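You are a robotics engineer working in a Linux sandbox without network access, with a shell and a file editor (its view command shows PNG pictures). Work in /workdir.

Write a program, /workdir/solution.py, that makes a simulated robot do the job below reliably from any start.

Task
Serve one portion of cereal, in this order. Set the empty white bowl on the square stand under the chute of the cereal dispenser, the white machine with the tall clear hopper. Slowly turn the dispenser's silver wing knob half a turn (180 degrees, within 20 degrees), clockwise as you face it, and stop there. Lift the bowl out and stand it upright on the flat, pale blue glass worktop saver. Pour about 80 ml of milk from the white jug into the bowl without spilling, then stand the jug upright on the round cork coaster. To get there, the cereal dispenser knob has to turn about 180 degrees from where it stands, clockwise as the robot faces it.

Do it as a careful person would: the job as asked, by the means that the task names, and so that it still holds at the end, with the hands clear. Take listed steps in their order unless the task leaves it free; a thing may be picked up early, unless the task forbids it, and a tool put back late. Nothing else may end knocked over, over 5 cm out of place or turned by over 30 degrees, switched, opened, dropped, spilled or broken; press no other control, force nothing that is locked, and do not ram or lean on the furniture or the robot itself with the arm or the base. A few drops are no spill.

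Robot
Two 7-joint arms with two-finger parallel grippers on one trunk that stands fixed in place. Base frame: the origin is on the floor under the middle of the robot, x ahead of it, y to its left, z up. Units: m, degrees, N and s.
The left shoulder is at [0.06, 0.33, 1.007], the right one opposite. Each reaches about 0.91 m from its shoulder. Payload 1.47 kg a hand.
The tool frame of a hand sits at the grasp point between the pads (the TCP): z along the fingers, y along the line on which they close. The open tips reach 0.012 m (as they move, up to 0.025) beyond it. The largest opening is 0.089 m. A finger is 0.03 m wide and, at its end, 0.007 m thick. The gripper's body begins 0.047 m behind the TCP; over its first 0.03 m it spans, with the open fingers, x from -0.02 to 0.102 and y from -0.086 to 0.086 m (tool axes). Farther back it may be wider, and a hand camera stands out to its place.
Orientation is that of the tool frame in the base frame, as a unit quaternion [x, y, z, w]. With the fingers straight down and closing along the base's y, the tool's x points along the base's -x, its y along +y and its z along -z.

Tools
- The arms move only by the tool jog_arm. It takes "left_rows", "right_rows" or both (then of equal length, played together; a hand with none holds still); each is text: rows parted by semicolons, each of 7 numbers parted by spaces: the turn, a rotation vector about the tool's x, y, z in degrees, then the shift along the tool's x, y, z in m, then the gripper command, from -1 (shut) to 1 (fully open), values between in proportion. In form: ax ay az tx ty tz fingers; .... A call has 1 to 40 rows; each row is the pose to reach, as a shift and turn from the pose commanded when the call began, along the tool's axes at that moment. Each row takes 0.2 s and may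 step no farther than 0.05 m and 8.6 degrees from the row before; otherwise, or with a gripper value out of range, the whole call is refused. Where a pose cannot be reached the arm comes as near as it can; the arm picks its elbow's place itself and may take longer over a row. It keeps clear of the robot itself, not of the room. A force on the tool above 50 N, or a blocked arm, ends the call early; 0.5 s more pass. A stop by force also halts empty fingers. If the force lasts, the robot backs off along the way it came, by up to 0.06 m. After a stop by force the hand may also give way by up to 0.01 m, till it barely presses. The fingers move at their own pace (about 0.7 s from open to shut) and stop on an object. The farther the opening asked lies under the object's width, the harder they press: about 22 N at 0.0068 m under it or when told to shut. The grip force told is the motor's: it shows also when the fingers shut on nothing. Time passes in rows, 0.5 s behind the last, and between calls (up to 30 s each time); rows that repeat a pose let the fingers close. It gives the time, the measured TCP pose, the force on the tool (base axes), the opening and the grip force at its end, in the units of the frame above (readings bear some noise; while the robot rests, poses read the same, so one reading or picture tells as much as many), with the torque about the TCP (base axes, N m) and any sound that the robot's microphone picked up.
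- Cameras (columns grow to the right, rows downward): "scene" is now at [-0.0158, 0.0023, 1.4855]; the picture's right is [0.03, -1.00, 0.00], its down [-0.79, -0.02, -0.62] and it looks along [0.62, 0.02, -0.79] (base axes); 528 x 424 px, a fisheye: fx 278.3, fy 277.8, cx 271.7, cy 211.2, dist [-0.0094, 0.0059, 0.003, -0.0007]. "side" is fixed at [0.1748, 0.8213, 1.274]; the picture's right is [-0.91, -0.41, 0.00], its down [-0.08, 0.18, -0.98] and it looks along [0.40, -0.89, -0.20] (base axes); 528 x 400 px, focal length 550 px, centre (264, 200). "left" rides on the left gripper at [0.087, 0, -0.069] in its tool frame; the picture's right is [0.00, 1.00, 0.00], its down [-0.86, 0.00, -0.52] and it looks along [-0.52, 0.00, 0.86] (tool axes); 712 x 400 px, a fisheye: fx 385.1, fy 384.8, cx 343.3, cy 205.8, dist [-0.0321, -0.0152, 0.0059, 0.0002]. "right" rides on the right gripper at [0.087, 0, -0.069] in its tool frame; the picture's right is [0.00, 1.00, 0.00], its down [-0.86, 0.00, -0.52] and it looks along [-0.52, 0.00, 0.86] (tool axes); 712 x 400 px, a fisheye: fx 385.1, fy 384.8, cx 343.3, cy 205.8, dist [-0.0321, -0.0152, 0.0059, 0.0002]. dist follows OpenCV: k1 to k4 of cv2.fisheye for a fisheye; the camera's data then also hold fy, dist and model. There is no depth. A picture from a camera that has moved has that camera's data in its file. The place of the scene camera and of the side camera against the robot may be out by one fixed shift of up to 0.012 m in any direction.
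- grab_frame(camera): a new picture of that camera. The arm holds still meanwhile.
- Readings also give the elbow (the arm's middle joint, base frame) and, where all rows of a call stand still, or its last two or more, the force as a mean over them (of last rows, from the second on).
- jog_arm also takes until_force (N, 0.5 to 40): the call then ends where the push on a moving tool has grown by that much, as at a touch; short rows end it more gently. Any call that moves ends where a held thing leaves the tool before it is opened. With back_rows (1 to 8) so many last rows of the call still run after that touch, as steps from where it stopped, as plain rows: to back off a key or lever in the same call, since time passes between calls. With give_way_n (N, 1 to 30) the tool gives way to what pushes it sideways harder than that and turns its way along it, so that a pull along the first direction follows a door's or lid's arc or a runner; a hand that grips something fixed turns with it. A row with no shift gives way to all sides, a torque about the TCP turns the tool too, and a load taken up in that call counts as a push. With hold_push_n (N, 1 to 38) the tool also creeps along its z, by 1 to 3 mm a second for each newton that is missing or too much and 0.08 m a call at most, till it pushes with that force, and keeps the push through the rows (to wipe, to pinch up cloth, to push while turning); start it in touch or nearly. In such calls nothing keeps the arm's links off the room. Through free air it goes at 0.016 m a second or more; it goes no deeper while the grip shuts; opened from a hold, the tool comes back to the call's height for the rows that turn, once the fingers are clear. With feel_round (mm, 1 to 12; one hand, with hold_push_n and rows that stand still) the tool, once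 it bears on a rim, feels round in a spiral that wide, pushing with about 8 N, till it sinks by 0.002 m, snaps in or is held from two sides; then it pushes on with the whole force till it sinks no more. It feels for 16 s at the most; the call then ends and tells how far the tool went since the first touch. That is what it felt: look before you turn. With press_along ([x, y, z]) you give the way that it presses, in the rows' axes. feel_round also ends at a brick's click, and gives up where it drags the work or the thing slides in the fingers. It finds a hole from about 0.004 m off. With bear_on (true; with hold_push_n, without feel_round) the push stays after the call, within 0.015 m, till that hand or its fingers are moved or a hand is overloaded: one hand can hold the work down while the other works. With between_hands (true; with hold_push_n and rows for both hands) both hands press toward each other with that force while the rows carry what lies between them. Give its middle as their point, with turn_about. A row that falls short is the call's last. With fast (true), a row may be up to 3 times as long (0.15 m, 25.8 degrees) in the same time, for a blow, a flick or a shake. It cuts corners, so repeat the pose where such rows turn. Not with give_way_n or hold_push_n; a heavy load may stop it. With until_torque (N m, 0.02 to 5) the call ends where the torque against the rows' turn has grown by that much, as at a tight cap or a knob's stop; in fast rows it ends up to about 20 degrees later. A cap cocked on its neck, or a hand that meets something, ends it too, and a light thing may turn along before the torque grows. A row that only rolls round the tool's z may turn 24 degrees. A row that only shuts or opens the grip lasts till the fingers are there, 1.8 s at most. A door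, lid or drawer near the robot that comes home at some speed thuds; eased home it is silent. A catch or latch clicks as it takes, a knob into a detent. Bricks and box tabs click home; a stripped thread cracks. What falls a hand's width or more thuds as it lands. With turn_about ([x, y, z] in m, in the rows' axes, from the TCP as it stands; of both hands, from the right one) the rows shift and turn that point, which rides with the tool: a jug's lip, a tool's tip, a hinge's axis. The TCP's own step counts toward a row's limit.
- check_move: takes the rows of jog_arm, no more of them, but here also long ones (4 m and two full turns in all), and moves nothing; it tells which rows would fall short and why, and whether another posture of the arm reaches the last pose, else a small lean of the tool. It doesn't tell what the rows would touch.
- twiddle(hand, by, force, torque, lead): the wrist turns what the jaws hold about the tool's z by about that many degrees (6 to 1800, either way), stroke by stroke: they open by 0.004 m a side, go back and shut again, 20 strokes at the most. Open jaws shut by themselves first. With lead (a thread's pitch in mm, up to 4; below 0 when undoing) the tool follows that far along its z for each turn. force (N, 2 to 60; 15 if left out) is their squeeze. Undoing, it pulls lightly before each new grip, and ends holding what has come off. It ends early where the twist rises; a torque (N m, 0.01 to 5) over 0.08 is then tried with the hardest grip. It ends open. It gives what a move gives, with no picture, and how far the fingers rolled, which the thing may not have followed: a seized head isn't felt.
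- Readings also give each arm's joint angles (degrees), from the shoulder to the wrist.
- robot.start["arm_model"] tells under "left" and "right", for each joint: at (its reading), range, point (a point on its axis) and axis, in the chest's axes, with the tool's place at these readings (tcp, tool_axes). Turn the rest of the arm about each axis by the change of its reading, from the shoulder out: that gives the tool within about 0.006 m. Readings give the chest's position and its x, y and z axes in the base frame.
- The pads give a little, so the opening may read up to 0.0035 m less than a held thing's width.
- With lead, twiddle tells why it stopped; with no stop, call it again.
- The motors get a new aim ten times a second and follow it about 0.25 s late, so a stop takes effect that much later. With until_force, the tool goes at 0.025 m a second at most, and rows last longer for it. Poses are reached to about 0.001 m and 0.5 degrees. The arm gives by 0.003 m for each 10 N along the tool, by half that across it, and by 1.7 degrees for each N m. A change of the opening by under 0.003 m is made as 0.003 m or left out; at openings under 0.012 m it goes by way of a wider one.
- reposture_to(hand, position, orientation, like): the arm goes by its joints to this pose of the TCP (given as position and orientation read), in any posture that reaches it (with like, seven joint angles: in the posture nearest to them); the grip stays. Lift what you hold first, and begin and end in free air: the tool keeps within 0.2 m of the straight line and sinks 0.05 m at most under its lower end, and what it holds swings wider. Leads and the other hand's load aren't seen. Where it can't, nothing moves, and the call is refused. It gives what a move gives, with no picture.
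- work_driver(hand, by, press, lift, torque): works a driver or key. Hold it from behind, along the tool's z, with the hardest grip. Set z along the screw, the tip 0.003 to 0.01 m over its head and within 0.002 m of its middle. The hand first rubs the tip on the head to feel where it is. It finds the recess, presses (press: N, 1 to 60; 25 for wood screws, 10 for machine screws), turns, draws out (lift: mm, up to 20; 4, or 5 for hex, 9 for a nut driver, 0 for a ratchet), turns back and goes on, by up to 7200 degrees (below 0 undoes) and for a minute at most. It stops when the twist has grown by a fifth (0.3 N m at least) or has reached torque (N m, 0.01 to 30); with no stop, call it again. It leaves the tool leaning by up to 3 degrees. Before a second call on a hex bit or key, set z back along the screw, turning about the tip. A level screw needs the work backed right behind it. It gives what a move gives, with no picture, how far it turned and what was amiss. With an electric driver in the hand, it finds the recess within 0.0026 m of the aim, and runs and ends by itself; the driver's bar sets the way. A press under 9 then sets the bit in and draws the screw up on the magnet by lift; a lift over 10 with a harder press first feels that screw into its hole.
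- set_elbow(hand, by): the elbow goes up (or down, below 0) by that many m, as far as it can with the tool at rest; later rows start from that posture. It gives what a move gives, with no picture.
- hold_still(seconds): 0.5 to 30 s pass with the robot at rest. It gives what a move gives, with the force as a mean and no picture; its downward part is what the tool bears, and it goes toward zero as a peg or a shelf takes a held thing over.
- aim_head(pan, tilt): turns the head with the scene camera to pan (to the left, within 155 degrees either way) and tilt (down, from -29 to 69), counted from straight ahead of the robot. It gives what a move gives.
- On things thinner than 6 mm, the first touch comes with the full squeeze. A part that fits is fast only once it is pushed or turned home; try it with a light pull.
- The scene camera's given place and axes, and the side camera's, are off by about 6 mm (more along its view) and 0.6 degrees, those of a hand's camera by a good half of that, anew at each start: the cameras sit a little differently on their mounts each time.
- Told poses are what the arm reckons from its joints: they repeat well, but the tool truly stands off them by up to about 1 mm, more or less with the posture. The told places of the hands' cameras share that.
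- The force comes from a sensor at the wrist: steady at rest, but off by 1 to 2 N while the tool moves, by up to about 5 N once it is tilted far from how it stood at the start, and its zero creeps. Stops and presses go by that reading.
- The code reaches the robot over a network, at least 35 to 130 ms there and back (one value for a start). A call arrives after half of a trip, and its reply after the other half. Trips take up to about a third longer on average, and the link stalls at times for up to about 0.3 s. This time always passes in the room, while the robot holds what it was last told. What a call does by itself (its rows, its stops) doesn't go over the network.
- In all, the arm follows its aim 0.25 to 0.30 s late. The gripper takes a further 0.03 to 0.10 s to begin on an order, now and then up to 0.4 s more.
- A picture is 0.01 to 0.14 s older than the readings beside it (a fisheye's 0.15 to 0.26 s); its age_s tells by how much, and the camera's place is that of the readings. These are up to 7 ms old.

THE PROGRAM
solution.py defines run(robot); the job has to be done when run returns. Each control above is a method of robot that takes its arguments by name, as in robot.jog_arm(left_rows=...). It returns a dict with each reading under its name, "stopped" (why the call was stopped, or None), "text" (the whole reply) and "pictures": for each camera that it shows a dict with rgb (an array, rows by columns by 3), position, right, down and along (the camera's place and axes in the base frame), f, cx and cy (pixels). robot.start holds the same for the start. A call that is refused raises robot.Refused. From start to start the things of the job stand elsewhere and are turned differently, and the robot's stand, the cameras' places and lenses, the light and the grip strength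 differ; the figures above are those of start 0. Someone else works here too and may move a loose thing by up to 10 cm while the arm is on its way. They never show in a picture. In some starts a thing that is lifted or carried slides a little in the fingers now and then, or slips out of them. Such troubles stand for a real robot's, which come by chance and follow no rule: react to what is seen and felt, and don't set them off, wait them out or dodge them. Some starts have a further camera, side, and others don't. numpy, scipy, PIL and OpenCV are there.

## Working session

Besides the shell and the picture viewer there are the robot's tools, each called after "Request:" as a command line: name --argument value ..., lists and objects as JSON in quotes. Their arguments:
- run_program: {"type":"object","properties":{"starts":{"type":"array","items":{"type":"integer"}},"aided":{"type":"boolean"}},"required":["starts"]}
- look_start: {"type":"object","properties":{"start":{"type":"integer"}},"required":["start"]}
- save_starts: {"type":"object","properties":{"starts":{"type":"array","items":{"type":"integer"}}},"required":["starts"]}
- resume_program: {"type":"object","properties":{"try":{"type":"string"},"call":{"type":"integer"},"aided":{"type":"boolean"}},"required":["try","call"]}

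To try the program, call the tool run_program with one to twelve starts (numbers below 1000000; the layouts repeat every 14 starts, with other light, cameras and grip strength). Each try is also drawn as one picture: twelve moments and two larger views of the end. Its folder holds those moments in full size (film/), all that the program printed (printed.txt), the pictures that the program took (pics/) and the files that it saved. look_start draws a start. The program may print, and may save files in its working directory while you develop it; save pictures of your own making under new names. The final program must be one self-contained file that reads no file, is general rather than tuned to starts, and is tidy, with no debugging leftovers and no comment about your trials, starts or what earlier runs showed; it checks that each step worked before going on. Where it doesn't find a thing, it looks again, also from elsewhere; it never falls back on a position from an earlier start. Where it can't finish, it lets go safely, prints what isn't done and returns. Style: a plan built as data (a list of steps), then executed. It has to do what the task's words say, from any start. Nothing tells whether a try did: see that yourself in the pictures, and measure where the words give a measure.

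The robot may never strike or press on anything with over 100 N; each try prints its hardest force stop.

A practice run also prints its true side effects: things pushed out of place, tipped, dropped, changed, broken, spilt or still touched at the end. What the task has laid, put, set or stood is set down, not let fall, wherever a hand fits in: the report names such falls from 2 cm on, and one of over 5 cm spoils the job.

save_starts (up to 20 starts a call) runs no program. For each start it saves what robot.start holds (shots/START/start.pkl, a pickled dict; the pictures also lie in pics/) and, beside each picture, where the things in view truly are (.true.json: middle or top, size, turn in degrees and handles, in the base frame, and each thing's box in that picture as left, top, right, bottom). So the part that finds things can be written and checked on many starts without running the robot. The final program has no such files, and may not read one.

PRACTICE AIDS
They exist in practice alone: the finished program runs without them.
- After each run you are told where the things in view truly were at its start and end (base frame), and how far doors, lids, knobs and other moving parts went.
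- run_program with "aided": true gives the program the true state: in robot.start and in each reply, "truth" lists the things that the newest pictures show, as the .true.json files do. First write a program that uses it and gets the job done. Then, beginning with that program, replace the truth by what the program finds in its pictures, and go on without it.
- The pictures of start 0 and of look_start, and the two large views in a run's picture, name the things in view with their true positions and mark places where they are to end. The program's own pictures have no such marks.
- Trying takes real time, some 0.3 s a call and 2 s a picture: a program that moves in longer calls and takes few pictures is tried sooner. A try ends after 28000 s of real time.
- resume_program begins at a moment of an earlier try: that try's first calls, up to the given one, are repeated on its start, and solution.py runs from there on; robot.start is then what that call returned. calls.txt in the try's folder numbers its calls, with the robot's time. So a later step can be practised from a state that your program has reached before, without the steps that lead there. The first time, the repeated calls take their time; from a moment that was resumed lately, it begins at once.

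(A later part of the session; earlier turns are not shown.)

```bash
cd /workdir && grep -a "hold\|PRINT\|stopped\|STEP\|MEAS\|TIP" runs/013_start8/log.txt | cut -c1-150; echo;  grep -a "hold\|PRINT\|stopped\|KNOB\|MEAS\|TIP" runs/013_start0/log.txt | cut -c1-150
```

```text
[10] STEP true up the hand cameras True
[12] STEP true up the scene camera True
[40]  #25 right hold jug 0.85/0.47 best 0.85 n1 err(-1,-1,0,0d) borne 3.5 tilt 0.5 true 1 grip [-0.0, 0.0, 78.0]
[47]  #28 right hold jug 0.93/0.44 best 0.93 n1 err(-0,-1,1,-1d) borne 3.1 tilt 0.4 true 1 grip [-0.0, 0.0, 77.0]
[55]  #30 right hold jug 0.80/0.44 best 0.80 n1 err(-1,1,0,-1d) borne 3.2 tilt 0.4 true 1 grip [-0.0, -0.0, 78.0]
[63]  #32 right hold jug 0.93/0.46 best 0.93 n1 err(-2,2,1,-0d) borne 3.0 tilt 1.1 true 1 grip [1.0, 0.0, 77.0]
[68]  #34 right hold jug 0.92/0.44 best 0.92 n1 err(-1,2,0,-0d) borne 3.1 tilt 0.4 true 2 grip [1.0, 0.0, 77.0]
[70]    #35 jog r [0.631, -0.433, 0.989] q [-11, 7, 8, 114, -39, 42, 75] F [-0.1, 0.2, -2.4] w 0.0737 stopped in row 5 (right hand): the force on the 
[80] STEP move the jug out of the way of the knob True
[94]  #51 left hold bowl 0.96/0.48 best 0.96 n1 err(-1,1,1) borne 2.7 tilt 2.0 true 2 grip [67.0, 1.0, 50.0]
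[101]  #54 left hold bowl 0.91/0.36 best 0.91 n1 err(-1,2,2) borne 2.8 tilt 0.8 true 1 grip [68.0, 1.0, 52.0]
[104]  #56 left hold bowl 0.91/0.33 best 0.91 n1 err(-0,1,1) borne 2.9 tilt 1.2 true 1 grip [68.0, 0.0, 54.0]
[106]  #58 left hold bowl 0.89/0.30 best 0.89 n1 err(-1,1,0) borne 2.8 tilt 0.3 true 1 grip [68.0, 0.0, 54.0]
[112]  #60 left hold bowl 0.87/0.14 best 0.87 n1 err(-2,2,-0) borne 2.8 tilt 0.2 true 1 grip [68.0, 0.0, 54.0]
[114]    #61 jog l [0.744, 0.127, 0.972] q [21, 30, -15, 92, 78, 44, -67] F [-0.1, 0.4, -2.7] w 0.0059 stopped in row 7 (left hand): the force on the 
[124] STEP set the bowl on the stand True
[168] STEP turn the knob half a turn True
[185]  #96 right hold bowl 0.99/0.41 best 0.99 n1 err(-1,-1,1) borne 2.8 tilt 2.5 true 3 grip [67.0, 2.0, 49.0]
[194]  #99 right hold bowl 0.99/0.32 best 0.99 n1 err(-1,0,1) borne 2.7 tilt 0.3 true 1 grip [67.0, 2.0, 49.0]
[197]  #101 right hold bowl 0.99/0.44 best 0.99 n1 err(-1,-0,-0) borne 3.0 tilt 0.4 true 1 grip [68.0, 2.0, 50.0]
[200]  #103 right hold bowl 0.99/0.49 best 0.99 n1 err(1,1,-0) borne 2.7 tilt 0.2 true 0 grip [68.0, 2.0, 51.0]
[206]  #106 right hold bowl 0.99/0.49 best 0.99 n1 err(-0,-0,-0) borne 2.6 tilt 1.3 true 1 grip [69.0, 2.0, 52.0]
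[209]    #107 jog r [0.633, -0.241, 0.962] q [-14, 8, 12, 124, 84, 40, -150] F [0.3, -0.1, -1.8] w 0.0079 stopped in row 8 (right hand): the force on 
[218] STEP stand the bowl on the saver True
[237]  #123 right hold jug 0.88/0.75 best 0.88 n1 err(-0,1,-1,0d) borne 3.0 tilt 0.4 true 0 grip [-4.0, -2.0, 55.0]
[243]    #124 jog r [0.652, -0.425, 0.98] q [34, 22, -64, 125, 115, 71, -130] F [-0.2, 1.3, -0.1] w 0.0728 stopped in row 8 (right hand): the force on
[243] PRINT pour the milk: the jug has slid in the fingers
[272]  #139 right hold jug 0.85/0.68 best 0.85 n1 err(-1,0,-0,-0d) borne 3.4 tilt 0.7 true 0 grip [-4.0, -3.0, 56.0]
[279]  #141 right hold jug 0.82/0.76 best 0.82 n1 err(1,1,-1,-0d) borne 3.6 tilt 0.5 true 1 grip [-4.0, -2.0, 57.0]
[280]  #143 right hold jug 0.83/0.76 best 0.83 n1 err(1,1,-1,-0d) borne 3.2 tilt 0.5 true 1 grip [-4.0, -2.0, 57.0]
[282]  #145 right hold jug 0.83/0.76 best 0.83 n1 err(1,1,-1,-0d) borne 3.2 tilt 0.4 true 1 grip [-4.0, -2.0, 57.0]
[282] MEASURE_MILK 125.07068398740515 
[286]  #148 right hold jug 0.79/0.77 best 0.79 n1 err(0,-37,18,0d) borne 3.3 tilt 49.5 true 49 grip [-4.0, -3.0, 56.0]
[291]  #150 right hold jug 0.77/0.77 best 0.77 n1 err(1,-45,29,-0d) borne 3.0 tilt 65.5 true 65 grip [-4.0, -2.0, 56.0]
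[295]  #153 right hold jug 0.75/0.77 best 0.75 n1 err(1,-46,32,0d) borne 2.6 tilt 69.1 true 69 grip [-4.0, -3.0, 57.0]
[300] TIP_JUG 69.07098884429591 (90, 55.7736780124206, 69.20426728074825)
[301]  #156 right hold jug 0.83/0.77 best 0.83 n1 err(0,0,-0,-0d) borne 2.7 tilt 0.4 true 0 grip [-4.0, -3.0, 56.0]
[303]  #158 right hold jug 0.83/0.76 best 0.83 n1 err(0,0,-0,-0d) borne 2.6 tilt 0.4 true 0 grip [-4.0, -3.0, 56.0]
[303] MEASURE_MILK 45.00183038773438 
[303] STEP pour the milk True
[303]  #159 right hold jug 0.83/0.76 best 0.83 n1 err(0,0,-0,-0d) borne 2.6 tilt 0.4 true 0 grip [-4.0, -3.0, 56.0]
[309]  #162 right hold jug 0.91/0.72 best 0.91 n1 err(0,1,-0,-0d) borne 2.6 tilt 0.4 true 0 grip [-4.0, -2.0, 56.0]
[315]  #164 right hold jug 0.89/0.76 best 0.89 n1 err(0,1,-0,0d) borne 2.8 tilt 0.3 true 0 grip [-4.0, -3.0, 57.0]
[322]  #166 right hold jug 0.75/0.76 best 0.75 n1 err(0,1,-1,0d) borne 2.4 tilt 0.5 true 1 grip [-4.0, -3.0, 56.0]
[328]  #169 right hold jug 0.83/0.66 best 0.83 n1 err(-0,1,-1,1d) borne 2.6 tilt 0.3 true 0 grip [-4.0, -3.0, 56.0]
[330]    #170 jog r [0.498, -0.174, 0.967] q [49, 8, -60, 136, 85, 85, -139] F [0.6, 0.8, -0.9] w 0.0719 stopped in row 7 (right hand): the force on t
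[338] STEP stand the jug on the coaster True
[338] PRINT done: knob turned by 180 degrees, 80 ml of milk poured

[34]  #26 right hold jug 0.81/0.52 best 0.81 n1 err(0,0,0,-0d) borne 3.3 tilt 1.0 true 1 grip [-1.0, -1.0, 77.0]
[41]  #29 right hold jug 0.80/0.50 best 0.80 n1 err(1,1,1,-0d) borne 3.9 tilt 0.2 true 0 grip [-1.0, -1.0, 78.0]
[49]  #31 right hold jug 0.67/0.51 best 0.70 n13 err(0,1,-0,-0d) borne 3.7 tilt 0.4 true 0 grip [-1.0, -1.0, 78.0]
[59]  #33 right hold jug 0.70/0.51 best 0.70 n13 err(-1,1,-1,-1d) borne 3.6 tilt 0.4 true 1 grip [-1.0, -1.0, 78.0]
[66]  #35 right hold jug 0.64/0.52 best 0.70 n13 err(-1,1,0,-1d) borne 3.4 tilt 0.9 true 1 grip [-1.0, -2.0, 78.0]
[70]    #36 jog r [0.665, -0.483, 0.988] q [-63, 18, 49, 108, 11, 34, -48] F [0.4, 0.0, -2.3] w 0.0727 stopped in row 7 (right hand): the force on the
[94]  #51 left hold bowl 0.99/0.36 best 0.99 n1 err(-1,3,0) borne 2.7 tilt 2.9 true 3 grip [67.0, 2.0, 49.0]
[100]  #54 left hold bowl 0.87/0.30 best 0.87 n1 err(0,2,1) borne 2.3 tilt 0.9 true 1 grip [67.0, 2.0, 49.0]
[104]  #56 left hold bowl 0.87/0.27 best 0.87 n1 err(1,1,0) borne 2.4 tilt 0.5 true 1 grip [67.0, 2.0, 49.0]
[108]  #58 left hold bowl 0.75/0.32 best 0.75 n1 err(0,0,-1) borne 2.6 tilt 0.7 true 0 grip [67.0, 2.0, 51.0]
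[113]  #60 left hold bowl 0.96/0.19 best 0.96 n1 err(-0,1,-1) borne 2.7 tilt 0.3 true 0 grip [67.0, 2.0, 51.0]
[115]    #61 jog l [0.743, 0.077, 0.966] q [4, 32, 14, 92, 72, 30, -68] F [1.3, -0.8, -1.0] w 0.0084 stopped in row 7 (left hand): the force on the to
[149]    #78 KNOB 90.0
[156]    #79 KNOB 180.0
[159]    #81 KNOB 177.6
[183]  #96 right hold bowl 0.99/0.26 best 0.99 n1 err(-1,-1,0) borne 2.7 tilt 0.6 true 1 grip [68.0, 1.0, 51.0]
[191]  #99 right hold bowl 0.99/0.27 best 0.99 n1 err(-1,-1,1) borne 2.7 tilt 0.6 true 1 grip [68.0, 0.0, 51.0]
[194]  #101 right hold bowl 0.98/0.41 best 0.98 n1 err(-1,0,1) borne 2.4 tilt 0.3 true 1 grip [68.0, 0.0, 51.0]
[197]  #103 right hold bowl 0.99/0.47 best 0.99 n1 err(0,1,-0) borne 2.7 tilt 0.5 true 1 grip [69.0, 1.0, 52.0]
[204]  #106 right hold bowl 0.99/0.48 best 0.99 n1 err(0,0,-1) borne 2.7 tilt 0.4 true 0 grip [69.0, 1.0, 53.0]
[207]    #107 jog r [0.634, -0.29, 0.962] q [-13, 9, 4, 121, 77, 46, -148] F [0.5, 0.0, -2.1] w 0.0072 stopped in row 8 (right hand): the force on the
[237]  #123 right hold jug 0.86/0.73 best 0.86 n1 err(-0,0,-1,-0d) borne 3.4 tilt 0.6 true 0 grip [-4.0, -4.0, 56.0]
[244]  #125 right hold jug 0.79/0.75 best 0.79 n1 err(0,1,-1,0d) borne 3.4 tilt 0.3 true 0 grip [-4.0, -4.0, 56.0]
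[245]  #127 right hold jug 0.79/0.75 best 0.79 n1 err(0,1,-1,0d) borne 3.3 tilt 0.3 true 0 grip [-4.0, -4.0, 56.0]
[246]  #129 right hold jug 0.78/0.75 best 0.78 n1 err(0,1,-1,0d) borne 3.3 tilt 0.3 true 0 grip [-4.0, -4.0, 56.0]
[246] MEASURE_MILK 145.8713338018002 
[251]  #132 right hold jug 0.79/0.76 best 0.79 n1 err(0,-35,15,0d) borne 3.6 tilt 46.3 true 46 grip [-4.0, -3.0, 55.0]
[255]  #134 right hold jug 0.82/0.76 best 0.82 n1 err(0,-43,25,0d) borne 3.3 tilt 61.3 true 61 grip [-4.0, -3.0, 55.0]
[260]  #137 right hold jug 0.82/0.77 best 0.82 n1 err(0,-45,29,0d) borne 2.9 tilt 65.3 true 65 grip [-4.0, -3.0, 55.0]
[265] TIP_JUG 65.2747937707876 (90, 52.20790131395051, 65.26583188179687)
[266]  #140 right hold jug 0.80/0.75 best 0.80 n1 err(-0,1,-2,0d) borne 2.5 tilt 0.2 true 0 grip [-4.0, -4.0, 56.0]
[268]  #142 right hold jug 0.82/0.75 best 0.82 n1 err(-0,1,-2,0d) borne 2.6 tilt 0.1 true 0 grip [-4.0, -4.0, 56.0]
[268] MEASURE_MILK 65.60721535298862 
[268]  #143 right hold jug 0.82/0.75 best 0.82 n1 err(-0,1,-2,0d) borne 2.6 tilt 0.2 true 0 grip [-4.0, -4.0, 56.0]
[274]  #146 right hold jug 0.87/0.76 best 0.87 n1 err(-0,1,-1,1d) borne 2.5 tilt 0.2 true 0 grip [-4.0, -4.0, 56.0]
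[279]  #148 right hold jug 0.86/0.76 best 0.86 n1 err(-0,0,-2,0d) borne 2.8 tilt 0.2 true 0 grip [-4.0, -4.0, 56.0]
[283]  #150 right hold jug 0.79/0.76 best 0.79 n1 err(-0,1,-1,-0d) borne 2.7 tilt 0.4 true 0 grip [-4.0, -4.0, 56.0]
[290]  #153 right hold jug 0.85/0.70 best 0.85 n1 err(-0,1,-1,-0d) borne 2.4 tilt 0.3 true 0 grip [-4.0, -4.0, 56.0]
[292]    #154 jog r [0.482, -0.228, 0.966] q [2, -1, -20, 142, 80, 79, -140] F [1.0, 0.0, 0.0] w 0.0703 stopped in row 7 (right hand): the force on th
[301] PRINT done: knob turned by 180 degrees, 80 ml of milk poured
```

Request:
run_program --starts '[29,30,31,32,33,34,35,37,38,39,40,41]' --aided true

```text
start 29: the program ran to its end; ended at 305 s after 159 calls; force stops 0; side effects: none; picture: runs/014_start29/film.png
truly, at the start (base frame, m): cereal bowl middle [0.568, 0.446, 0.933], turned -143.0 degrees; cereal dispenser stand top [0.705, 0.07, 0.916], turned -90.0 degrees; cereal dispenser knob middle [0.662, 0.07, 1.064], turned to 0.0 degrees (shut 0.0, open 360.0); glass worktop saver middle [0.71, -0.28, 0.907], turned -88.0 degrees; milk jug middle [0.548, 0.038, 0.955], turned 101.0 degrees; cork coaster middle [0.477, -0.158, 0.908], turned 84.0 degrees
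truly, at the end (base frame, m): cereal bowl middle [0.7, -0.26, 0.938], turned -175.0 degrees; cereal dispenser stand top [0.705, 0.07, 0.916], turned -90.0 degrees; cereal dispenser knob middle [0.661, 0.07, 1.064], turned to 180.0 degrees (shut 0.0, open 360.0); glass worktop saver middle [0.71, -0.28, 0.907], turned -88.0 degrees; milk jug middle [0.498, -0.147, 0.961], turned 30.0 degrees; cork coaster middle [0.477, -0.158, 0.908], turned 84.0 degrees; kettle switch middle [0.671, -0.68, 0.943], turned to 0.0 degrees (shut 0.0, open 14.0)
truly, parts that move: cereal dispenser knob turns from 0 (shut) to 360 (open) degrees: 0 at the start, -0.2 to 180 on the way, 180 at the end; kettle switch turns from 0 (shut) to 14 (open) degrees: 0 at the start, 0 to 0 on the way, 0 at the end; kettle lid turns from 0 (shut) to 82 (open) degrees: -0 at the start, -0 to -0 on the way, -0 at the end; swing bin flap turns from -65 (shut) to 65 (open) degrees: 0 at the start, 0 to 0 on the way, 0 at the end
done: knob turned by 180 degrees, 79 ml of milk poured

start 30: the program ran to its end; ended at 324 s after 179 calls; force stops 0; side effects: none; picture: runs/014_start30/film.png
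truly, at the start (base frame, m): cereal bowl middle [0.755, 0.336, 0.933], turned 89.0 degrees; cereal dispenser stand top [0.705, -0.03, 0.916], turned -90.0 degrees; cereal dispenser knob middle [0.662, -0.03, 1.064], turned to 0.0 degrees (shut 0.0, open 360.0); glass worktop saver middle [0.71, -0.38, 0.907], turned -88.0 degrees; milk jug middle [0.518, 0.029, 0.955], turned 19.0 degrees; cork coaster middle [0.505, -0.364, 0.908], turned 165.0 degrees
truly, at the end (base frame, m): cereal bowl middle [0.699, -0.361, 0.938], turned 29.0 degrees; cereal dispenser stand top [0.704, -0.029, 0.916], turned -90.0 degrees; cereal dispenser knob middle [0.661, -0.028, 1.064], turned to 180.1 degrees (shut 0.0, open 360.0); glass worktop saver middle [0.71, -0.38, 0.907], turned -88.0 degrees; milk jug middle [0.529, -0.36, 0.961], turned 15.0 degrees; cork coaster middle [0.505, -0.364, 0.908], turned 165.0 degrees
truly, parts that move: cereal dispenser knob turns from 0 (shut) to 360 (open) degrees: 0 at the start, 0 to 180.2 on the way, 180.1 at the end; kettle switch turns from 0 (shut) to 14 (open) degrees: 0 at the start, 0 to 0 on the way, 0 at the end; kettle lid turns from 0 (shut) to 82 (open) degrees: -0 at the start, -0 to -0 on the way, -0 at the end; wall switch of the power bank socket turns from -12 (shut) to 12 (open) degrees: 12 at the start, 12 to 12 on the way, 12 at the end; swing bin flap turns from -65 (shut) to 65 (open) degrees: 0 at the start, 0 to 0 on the way, 0 at the end
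move the jug out of the way of the knob: the jug rests on something
done: knob turned by 180 degrees, 81 ml of milk poured

start 31: the program ran to its end; ended at 292 s after 160 calls; force stops 0; side effects: none; picture: runs/014_start31/film.png
truly, at the start (base frame, m): cereal bowl middle [0.675, 0.434, 0.933], turned -34.0 degrees; cereal dispenser stand top [0.705, 0.07, 0.916], turned -90.0 degrees; cereal dispenser knob middle [0.662, 0.07, 1.064], turned to 0.0 degrees (shut 0.0, open 360.0); glass worktop saver middle [0.71, -0.28, 0.907], turned -88.0 degrees; milk jug middle [0.537, 0.124, 0.955], turned 45.0 degrees; cork coaster middle [0.5, -0.303, 0.908], turned -8.0 degrees
truly, at the end (base frame, m): cereal bowl middle [0.699, -0.26, 0.938], turned -84.0 degrees; cereal dispenser stand top [0.705, 0.07, 0.916], turned -90.0 degrees; cereal dispenser knob middle [0.661, 0.07, 1.064], turned to 179.8 degrees (shut 0.0, open 360.0); glass worktop saver middle [0.71, -0.28, 0.907], turned -88.0 degrees; milk jug middle [0.517, -0.289, 0.961], turned 44.0 degrees; cork coaster middle [0.5, -0.303, 0.908], turned -8.0 degrees; kettle switch middle [0.671, -0.68, 0.943], turned to 0.0 degrees (shut 0.0, open 14.0)
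truly, parts that move: cereal dispenser knob turns from 0 (shut) to 360 (open) degrees: 0 at the start, 0 to 179.9 on the way, 179.8 at the end; kettle switch turns from 0 (shut) to 14 (open) degrees: 0 at the start, 0 to 0 on the way, 0 at the end; kettle lid turns from 0 (shut) to 82 (open) degrees: -0 at the start, -0 to -0 on the way, -0 at the end; wall switch of the power bank socket turns from -12 (shut) to 12 (open) degrees: 12 at the start, 12 to 12 on the way, 12 at the end; swing bin flap turns from -65 (shut) to 65 (open) degrees: 0 at the start, 0 to 0 on the way, 0 at the end
done: knob turned by 180 degrees, 83 ml of milk poured

start 32: the program ran to its end; ended at 282 s after 159 calls; force stops 0; side effects: none; picture: runs/014_start32/film.png
truly, at the start (base frame, m): cereal bowl middle [0.595, 0.432, 0.933], turned 130.0 degrees; cereal dispenser stand top [0.705, 0.07, 0.916], turned -90.0 degrees; cereal dispenser knob middle [0.662, 0.07, 1.064], turned to 0.0 degrees (shut 0.0, open 360.0); glass worktop saver middle [0.71, -0.28, 0.907], turned -88.0 degrees; milk jug middle [0.513, -0.004, 0.955], turned -3.0 degrees; cork coaster middle [0.494, -0.266, 0.908], turned -178.0 degrees
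truly, at the end (base frame, m): cereal bowl middle [0.7, -0.262, 0.938], turned 100.0 degrees; cereal dispenser stand top [0.705, 0.07, 0.916], turned -90.0 degrees; cereal dispenser knob middle [0.661, 0.07, 1.064], turned to 178.7 degrees (shut 0.0, open 360.0); glass worktop saver middle [0.71, -0.28, 0.907], turned -88.0 degrees; milk jug middle [0.51, -0.252, 0.961], turned 45.0 degrees; cork coaster middle [0.494, -0.266, 0.908], turned -178.0 degrees; kettle switch middle [0.671, -0.68, 0.943], turned to 0.0 degrees (shut 0.0, open 14.0)
truly, parts that move: cereal dispenser knob turns from 0 (shut) to 360 (open) degrees: 0 at the start, 0 to 179.6 on the way, 178.7 at the end; kettle switch turns from 0 (shut) to 14 (open) degrees: 0 at the start, 0 to 0 on the way, 0 at the end; kettle lid turns from 0 (shut) to 82 (open) degrees: -0 at the start, -0 to -0 on the way, -0 at the end; swing bin flap turns from -65 (shut) to 65 (open) degrees: 0 at the start, 0 to 0 on the way, 0 at the end
done: knob turned by 180 degrees, 78 ml of milk poured

start 33: the program ran to its end; ended at 345 s after 188 calls; force stops 0; side effects: none; picture: runs/014_start33/film.png
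truly, at the start (base frame, m): cereal bowl middle [0.732, 0.309, 0.933], turned 157.0 degrees; cereal dispenser stand top [0.705, 0.02, 0.916], turned -90.0 degrees; cereal dispenser knob middle [0.662, 0.02, 1.064], turned to 0.0 degrees (shut 0.0, open 360.0); glass worktop saver middle [0.71, -0.33, 0.907], turned -88.0 degrees; milk jug middle [0.545, 0.03, 0.955], turned 175.0 degrees; cork coaster middle [0.479, -0.269, 0.908], turned 99.0 degrees; cereal dispenser middle [0.72, 0.02, 1.1], turned -90.0 degrees
truly, at the end (base frame, m): cereal bowl middle [0.696, -0.31, 0.938], turned 89.0 degrees; cereal dispenser stand top [0.705, 0.021, 0.916], turned -90.0 degrees; cereal dispenser knob middle [0.661, 0.021, 1.064], turned to 179.8 degrees (shut 0.0, open 360.0); glass worktop saver middle [0.71, -0.33, 0.907], turned -88.0 degrees; milk jug middle [0.498, -0.256, 0.961], turned 30.0 degrees; cork coaster middle [0.479, -0.269, 0.908], turned 99.0 degrees; kettle switch middle [0.671, -0.73, 0.943], turned to 0.0 degrees (shut 0.0, open 14.0)
truly, parts that move: cereal dispenser knob turns from 0 (shut) to 360 (open) degrees: 0 at the start, -0.2 to 179.8 on the way, 179.8 at the end; kettle switch turns from 0 (shut) to 14 (open) degrees: 0 at the start, 0 to 0 on the way, 0 at the end; kettle lid turns from 0 (shut) to 82 (open) degrees: -0 at the start, -0 to -0 on the way, -0 at the end; wall switch of the power bank socket turns from -12 (shut) to 12 (open) degrees: 12 at the start, 12 to 12 on the way, 12 at the end; second worktop socket switch turns from -7 (shut) to 7 (open) degrees: 7 at the start, 7 to 7 on the way, 7 at the end; worktop socket switch turns from -7 (shut) to 7 (open) degrees: -7 at the start, -7 to -7 on the way, -7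 at the end; swing bin flap turns from -65 (shut) to 65 (open) degrees: 0 at the start, 0 to 0 on the way, 0 at the end
done: knob turned by 180 degrees, 82 ml of milk poured

start 34: the program ran to its end; ended at 294 s after 156 calls; force stops 0; side effects: none; picture: runs/014_start34/film.png
truly, at the start (base frame, m): cereal bowl middle [0.58, 0.35, 0.933], turned -86.0 degrees; cereal dispenser stand top [0.705, -0.03, 0.916], turned -90.0 degrees; cereal dispenser knob middle [0.662, -0.03, 1.064], turned to 0.0 degrees (shut 0.0, open 360.0); glass worktop saver middle [0.71, -0.38, 0.907], turned -88.0 degrees; milk jug middle [0.511, 0.009, 0.955], turned -26.0 degrees; cork coaster middle [0.488, -0.372, 0.908], turned 28.0 degrees; cereal dispenser middle [0.72, -0.03, 1.1], turned -90.0 degrees
truly, at the end (base frame, m): cereal bowl middle [0.699, -0.36, 0.938], turned -136.0 degrees; cereal dispenser stand top [0.705, -0.03, 0.916], turned -90.0 degrees; cereal dispenser knob middle [0.661, -0.029, 1.064], turned to 178.5 degrees (shut 0.0, open 360.0); glass worktop saver middle [0.71, -0.38, 0.907], turned -88.0 degrees; milk jug middle [0.511, -0.372, 0.961], turned 0.0 degrees; cork coaster middle [0.488, -0.372, 0.908], turned 28.0 degrees
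truly, parts that move: cereal dispenser knob turns from 0 (shut) to 360 (open) degrees: 0 at the start, -1.3 to 178.6 on the way, 178.5 at the end; kettle switch turns from 0 (shut) to 14 (open) degrees: 0 at the start, 0 to 0 on the way, 0 at the end; kettle lid turns from 0 (shut) to 82 (open) degrees: -0 at the start, -0 to -0 on the way, -0 at the end; swing bin flap turns from -65 (shut) to 65 (open) degrees: 0 at the start, 0 to 0 on the way, 0 at the end
done: knob turned by 180 degrees, 81 ml of milk poured

start 35: the program ran to its end; ended at 290 s after 158 calls; force stops 0; side effects: none; picture: runs/014_start35/film.png
truly, at the start (base frame, m): cereal bowl middle [0.636, 0.49, 0.933], turned 114.0 degrees; cereal dispenser stand top [0.755, 0.07, 0.916], turned -90.0 degrees; cereal dispenser knob middle [0.712, 0.07, 1.064], turned to 0.0 degrees (shut 0.0, open 360.0); glass worktop saver middle [0.76, -0.28, 0.907], turned -88.0 degrees; milk jug middle [0.59, 0.095, 0.955], turned 95.0 degrees; cork coaster middle [0.54, -0.305, 0.908], turned 10.0 degrees
truly, at the end (base frame, m): cereal bowl middle [0.751, -0.261, 0.938], turned 65.0 degrees; cereal dispenser stand top [0.755, 0.067, 0.916], turned -89.0 degrees; cereal dispenser knob middle [0.711, 0.066, 1.064], turned to 180.3 degrees (shut 0.0, open 360.0); glass worktop saver middle [0.76, -0.28, 0.907], turned -88.0 degrees; milk jug middle [0.561, -0.298, 0.961], turned 15.0 degrees; cork coaster middle [0.54, -0.305, 0.908], turned 10.0 degrees
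truly, parts that move: cereal dispenser knob turns from 0 (shut) to 360 (open) degrees: 0 at the start, 0 to 180.3 on the way, 180.3 at the end; kettle lid turns from 0 (shut) to 82 (open) degrees: -0 at the start, -0 to -0 on the way, -0 at the end; kettle switch turns from 0 (shut) to 14 (open) degrees: 0 at the start, 0 to 0 on the way, 0 at the end; swing bin flap turns from -65 (shut) to 65 (open) degrees: 0 at the start, 0 to 0 on the way, 0 at the end
done: knob turned by 180 degrees, 81 ml of milk poured

start 37: the program ran to its end; ended at 296 s after 155 calls; force stops 0; side effects: none; picture: runs/014_start37/film.png
truly, at the start (base frame, m): cereal bowl middle [0.59, 0.238, 0.933], turned 158.0 degrees; cereal dispenser stand top [0.705, 0.02, 0.916], turned -90.0 degrees; cereal dispenser knob middle [0.662, 0.02, 1.064], turned to 0.0 degrees (shut 0.0, open 360.0); glass worktop saver middle [0.71, -0.33, 0.907], turned -88.0 degrees; milk jug middle [0.522, -0.004, 0.955], turned 96.0 degrees; cork coaster middle [0.5, -0.22, 0.908], turned -90.0 degrees
truly, at the end (base frame, m): cereal bowl middle [0.693, -0.205, 0.938], turned 125.0 degrees; cereal dispenser stand top [0.705, 0.021, 0.916], turned -90.0 degrees; cereal dispenser knob middle [0.661, 0.021, 1.064], turned to 180.1 degrees (shut 0.0, open 360.0); glass worktop saver middle [0.71, -0.33, 0.907], turned -88.0 degrees; milk jug middle [0.521, -0.207, 0.961], turned 30.0 degrees; cork coaster middle [0.5, -0.22, 0.908], turned -90.0 degrees; kettle switch middle [0.671, -0.73, 0.943], turned to 0.0 degrees (shut 0.0, open 14.0)
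truly, parts that move: cereal dispenser knob turns from 0 (shut) to 360 (open) degrees: 0 at the start, 0 to 180.2 on the way, 180.1 at the end; kettle switch turns from 0 (shut) to 14 (open) degrees: 0 at the start, 0 to 0 on the way, 0 at the end; kettle lid turns from 0 (shut) to 82 (open) degrees: -0 at the start, -0 to -0 on the way, -0 at the end; swing bin flap turns from -65 (shut) to 65 (open) degrees: 0 at the start, 0 to 0 on the way, 0 at the end
stand the bowl on the saver: the bowl rests on something
done: knob turned by 180 degrees, 81 ml of milk poured

start 38: the program ran to its end; ended at 475 s after 249 calls; force stops 0; side effects: none; picture: runs/014_start38/film.png
truly, at the start (base frame, m): cereal bowl middle [0.696, 0.445, 0.933], turned -10.0 degrees; cereal dispenser stand top [0.705, 0.07, 0.916], turned -90.0 degrees; cereal dispenser knob middle [0.662, 0.07, 1.064], turned to 0.0 degrees (shut 0.0, open 360.0); glass worktop saver middle [0.71, -0.28, 0.907], turned -88.0 degrees; milk jug middle [0.524, 0.105, 0.955], turned -94.0 degrees; cork coaster middle [0.5, -0.17, 0.908], turned -90.0 degrees; cereal dispenser middle [0.72, 0.07, 1.1], turned -90.0 degrees
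truly, at the end (base frame, m): cereal bowl middle [0.698, -0.261, 0.938], turned -100.0 degrees; cereal dispenser stand top [0.705, 0.072, 0.916], turned -91.0 degrees; cereal dispenser knob middle [0.661, 0.073, 1.064], turned to 179.7 degrees (shut 0.0, open 360.0); glass worktop saver middle [0.71, -0.28, 0.907], turned -88.0 degrees; milk jug middle [0.515, -0.154, 0.961], turned 45.0 degrees; cork coaster middle [0.5, -0.17, 0.908], turned -90.0 degrees; kettle switch middle [0.671, -0.68, 0.943], turned to 0.0 degrees (shut 0.0, open 14.0)
truly, parts that move: cereal dispenser knob turns from 0 (shut) to 360 (open) degrees: 0 at the start, -0.3 to 179.7 on the way, 179.7 at the end; kettle switch turns from 0 (shut) to 14 (open) degrees: 0 at the start, 0 to 0 on the way, 0 at the end; kettle lid turns from 0 (shut) to 82 (open) degrees: -0 at the start, -0 to -0 on the way, -0 at the end; wall switch of the power bank socket turns from -12 (shut) to 12 (open) degrees: 12 at the start, 12 to 12 on the way, 12 at the end; second worktop socket switch turns from -7 (shut) to 7 (open) degrees: 7 at the start, 7 to 7 on the way, 7 at the end; worktop socket switch turns from -7 (shut) to 7 (open) degrees: -7 at the start, -7 to -7 on the way, -7 at the end; swing bin flap turns from -65 (shut) to 65 (open) degrees: 0 at the start, 0 to 0 on the way, 0 at the end
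stand the bowl on the saver: the right arm has no clear way with the bowl
stand the bowl on the saver: the right arm has no clear way with the bowl
pour the milk: the jug has slid in the fingers
pour the milk: the jug has slid in the fingers
done: knob turned by 180 degrees, 80 ml of milk poured

start 39: the program ran to its end; ended at 300 s after 164 calls; force stops 0; side effects: none; picture: runs/014_start39/film.png
truly, at the start (base frame, m): cereal bowl middle [0.743, 0.404, 0.933], turned -4.0 degrees; cereal dispenser stand top [0.755, 0.12, 0.916], turned -90.0 degrees; cereal dispenser knob middle [0.712, 0.12, 1.064], turned to 0.0 degrees (shut 0.0, open 360.0); glass worktop saver middle [0.76, -0.23, 0.907], turned -88.0 degrees; milk jug middle [0.575, 0.106, 0.955], turned 10.0 degrees; cork coaster middle [0.55, -0.12, 0.908], turned -90.0 degrees
truly, at the end (base frame, m): cereal bowl middle [0.751, -0.21, 0.938], turned -54.0 degrees; cereal dispenser stand top [0.755, 0.12, 0.916], turned -90.0 degrees; cereal dispenser knob middle [0.711, 0.12, 1.064], turned to 179.7 degrees (shut 0.0, open 360.0); glass worktop saver middle [0.76, -0.23, 0.907], turned -88.0 degrees; milk jug middle [0.568, -0.106, 0.961], turned 44.0 degrees; cork coaster middle [0.55, -0.12, 0.908], turned -90.0 degrees
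truly, parts that move: cereal dispenser knob turns from 0 (shut) to 360 (open) degrees: 0 at the start, 0 to 179.7 on the way, 179.7 at the end; kettle switch turns from 0 (shut) to 14 (open) degrees: 0 at the start, 0 to 0 on the way, 0 at the end; kettle lid turns from 0 (shut) to 82 (open) degrees: -0 at the start, -0 to -0 on the way, -0 at the end; wall switch of the power bank socket turns from -12 (shut) to 12 (open) degrees: 12 at the start, 12 to 12 on the way, 12 at the end; swing bin flap turns from -65 (shut) to 65 (open) degrees: 0 at the start, 0 to 0 on the way, 0 at the end
done: knob turned by 180 degrees, 82 ml of milk poured

start 40: the program ran to its end; ended at 364 s after 196 calls; force stops 0; side effects: none; picture: runs/014_start40/film.png
truly, at the start (base frame, m): cereal bowl middle [0.567, 0.27, 0.933], turned -132.0 degrees; cereal dispenser stand top [0.705, -0.03, 0.916], turned -90.0 degrees; cereal dispenser knob middle [0.662, -0.03, 1.064], turned to 0.0 degrees (shut 0.0, open 360.0); glass worktop saver middle [0.71, -0.38, 0.907], turned -88.0 degrees; milk jug middle [0.493, -0.1, 0.955], turned 85.0 degrees; cork coaster middle [0.502, -0.251, 0.908], turned 99.0 degrees
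truly, at the end (base frame, m): cereal bowl middle [0.696, -0.321, 0.938], turned -166.0 degrees; cereal dispenser stand top [0.705, -0.03, 0.916], turned -90.0 degrees; cereal dispenser knob middle [0.661, -0.03, 1.064], turned to 179.8 degrees (shut 0.0, open 360.0); glass worktop saver middle [0.71, -0.38, 0.907], turned -88.0 degrees; milk jug middle [0.522, -0.245, 0.961], turned 15.0 degrees; cork coaster middle [0.502, -0.251, 0.908], turned 99.0 degrees
truly, parts that move: cereal dispenser knob turns from 0 (shut) to 360 (open) degrees: 0 at the start, -0.2 to 179.8 on the way, 179.8 at the end; kettle lid turns from 0 (shut) to 82 (open) degrees: -0 at the start, -0 to -0 on the way, -0 at the end; swing bin flap turns from -65 (shut) to 65 (open) degrees: 0 at the start, 0 to 0 on the way, 0 at the end; kettle switch turns from 0 (shut) to 14 (open) degrees: 0 at the start, 0 to 0 on the way, 0 at the end
stand the bowl on the saver: the right arm has no clear way with the bowl
stand the bowl on the saver: the right arm has no clear way with the bowl
done: knob turned by 180 degrees, 83 ml of milk poured

start 41: the program ran to its end; ended at 359 s after 196 calls; force stops 0; side effects: none; picture: runs/014_start41/film.png
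truly, at the start (base frame, m): cereal bowl middle [0.613, 0.451, 0.933], turned -161.0 degrees; cereal dispenser stand top [0.755, 0.07, 0.916], turned -90.0 degrees; cereal dispenser knob middle [0.712, 0.07, 1.064], turned to 0.0 degrees (shut 0.0, open 360.0); glass worktop saver middle [0.76, -0.28, 0.907], turned -88.0 degrees; milk jug middle [0.546, 0.042, 0.955], turned -110.0 degrees; cork coaster middle [0.555, -0.218, 0.908], turned 14.0 degrees
truly, at the end (base frame, m): cereal bowl middle [0.749, -0.259, 0.938], turned 173.0 degrees; cereal dispenser stand top [0.754, 0.069, 0.916], turned -90.0 degrees; cereal dispenser knob middle [0.711, 0.069, 1.064], turned to 177.6 degrees (shut 0.0, open 360.0); glass worktop saver middle [0.76, -0.28, 0.907], turned -88.0 degrees; milk jug middle [0.576, -0.21, 0.961], turned 29.0 degrees; cork coaster middle [0.555, -0.218, 0.908], turned 14.0 degrees
truly, parts that move: cereal dispenser knob turns from 0 (shut) to 360 (open) degrees: 0 at the start, 0 to 179.9 on the way, 177.6 at the end; kettle switch turns from 0 (shut) to 14 (open) degrees: 0 at the start, 0 to 0 on the way, 0 at the end; kettle lid turns from 0 (shut) to 82 (open) degrees: -0 at the start, -0 to -0 on the way, -0 at the end; swing bin flap turns from -65 (shut) to 65 (open) degrees: 0 at the start, 0 to 0 on the way, 0 at the end
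done: knob turned by 180 degrees, 81 ml of milk poured
```

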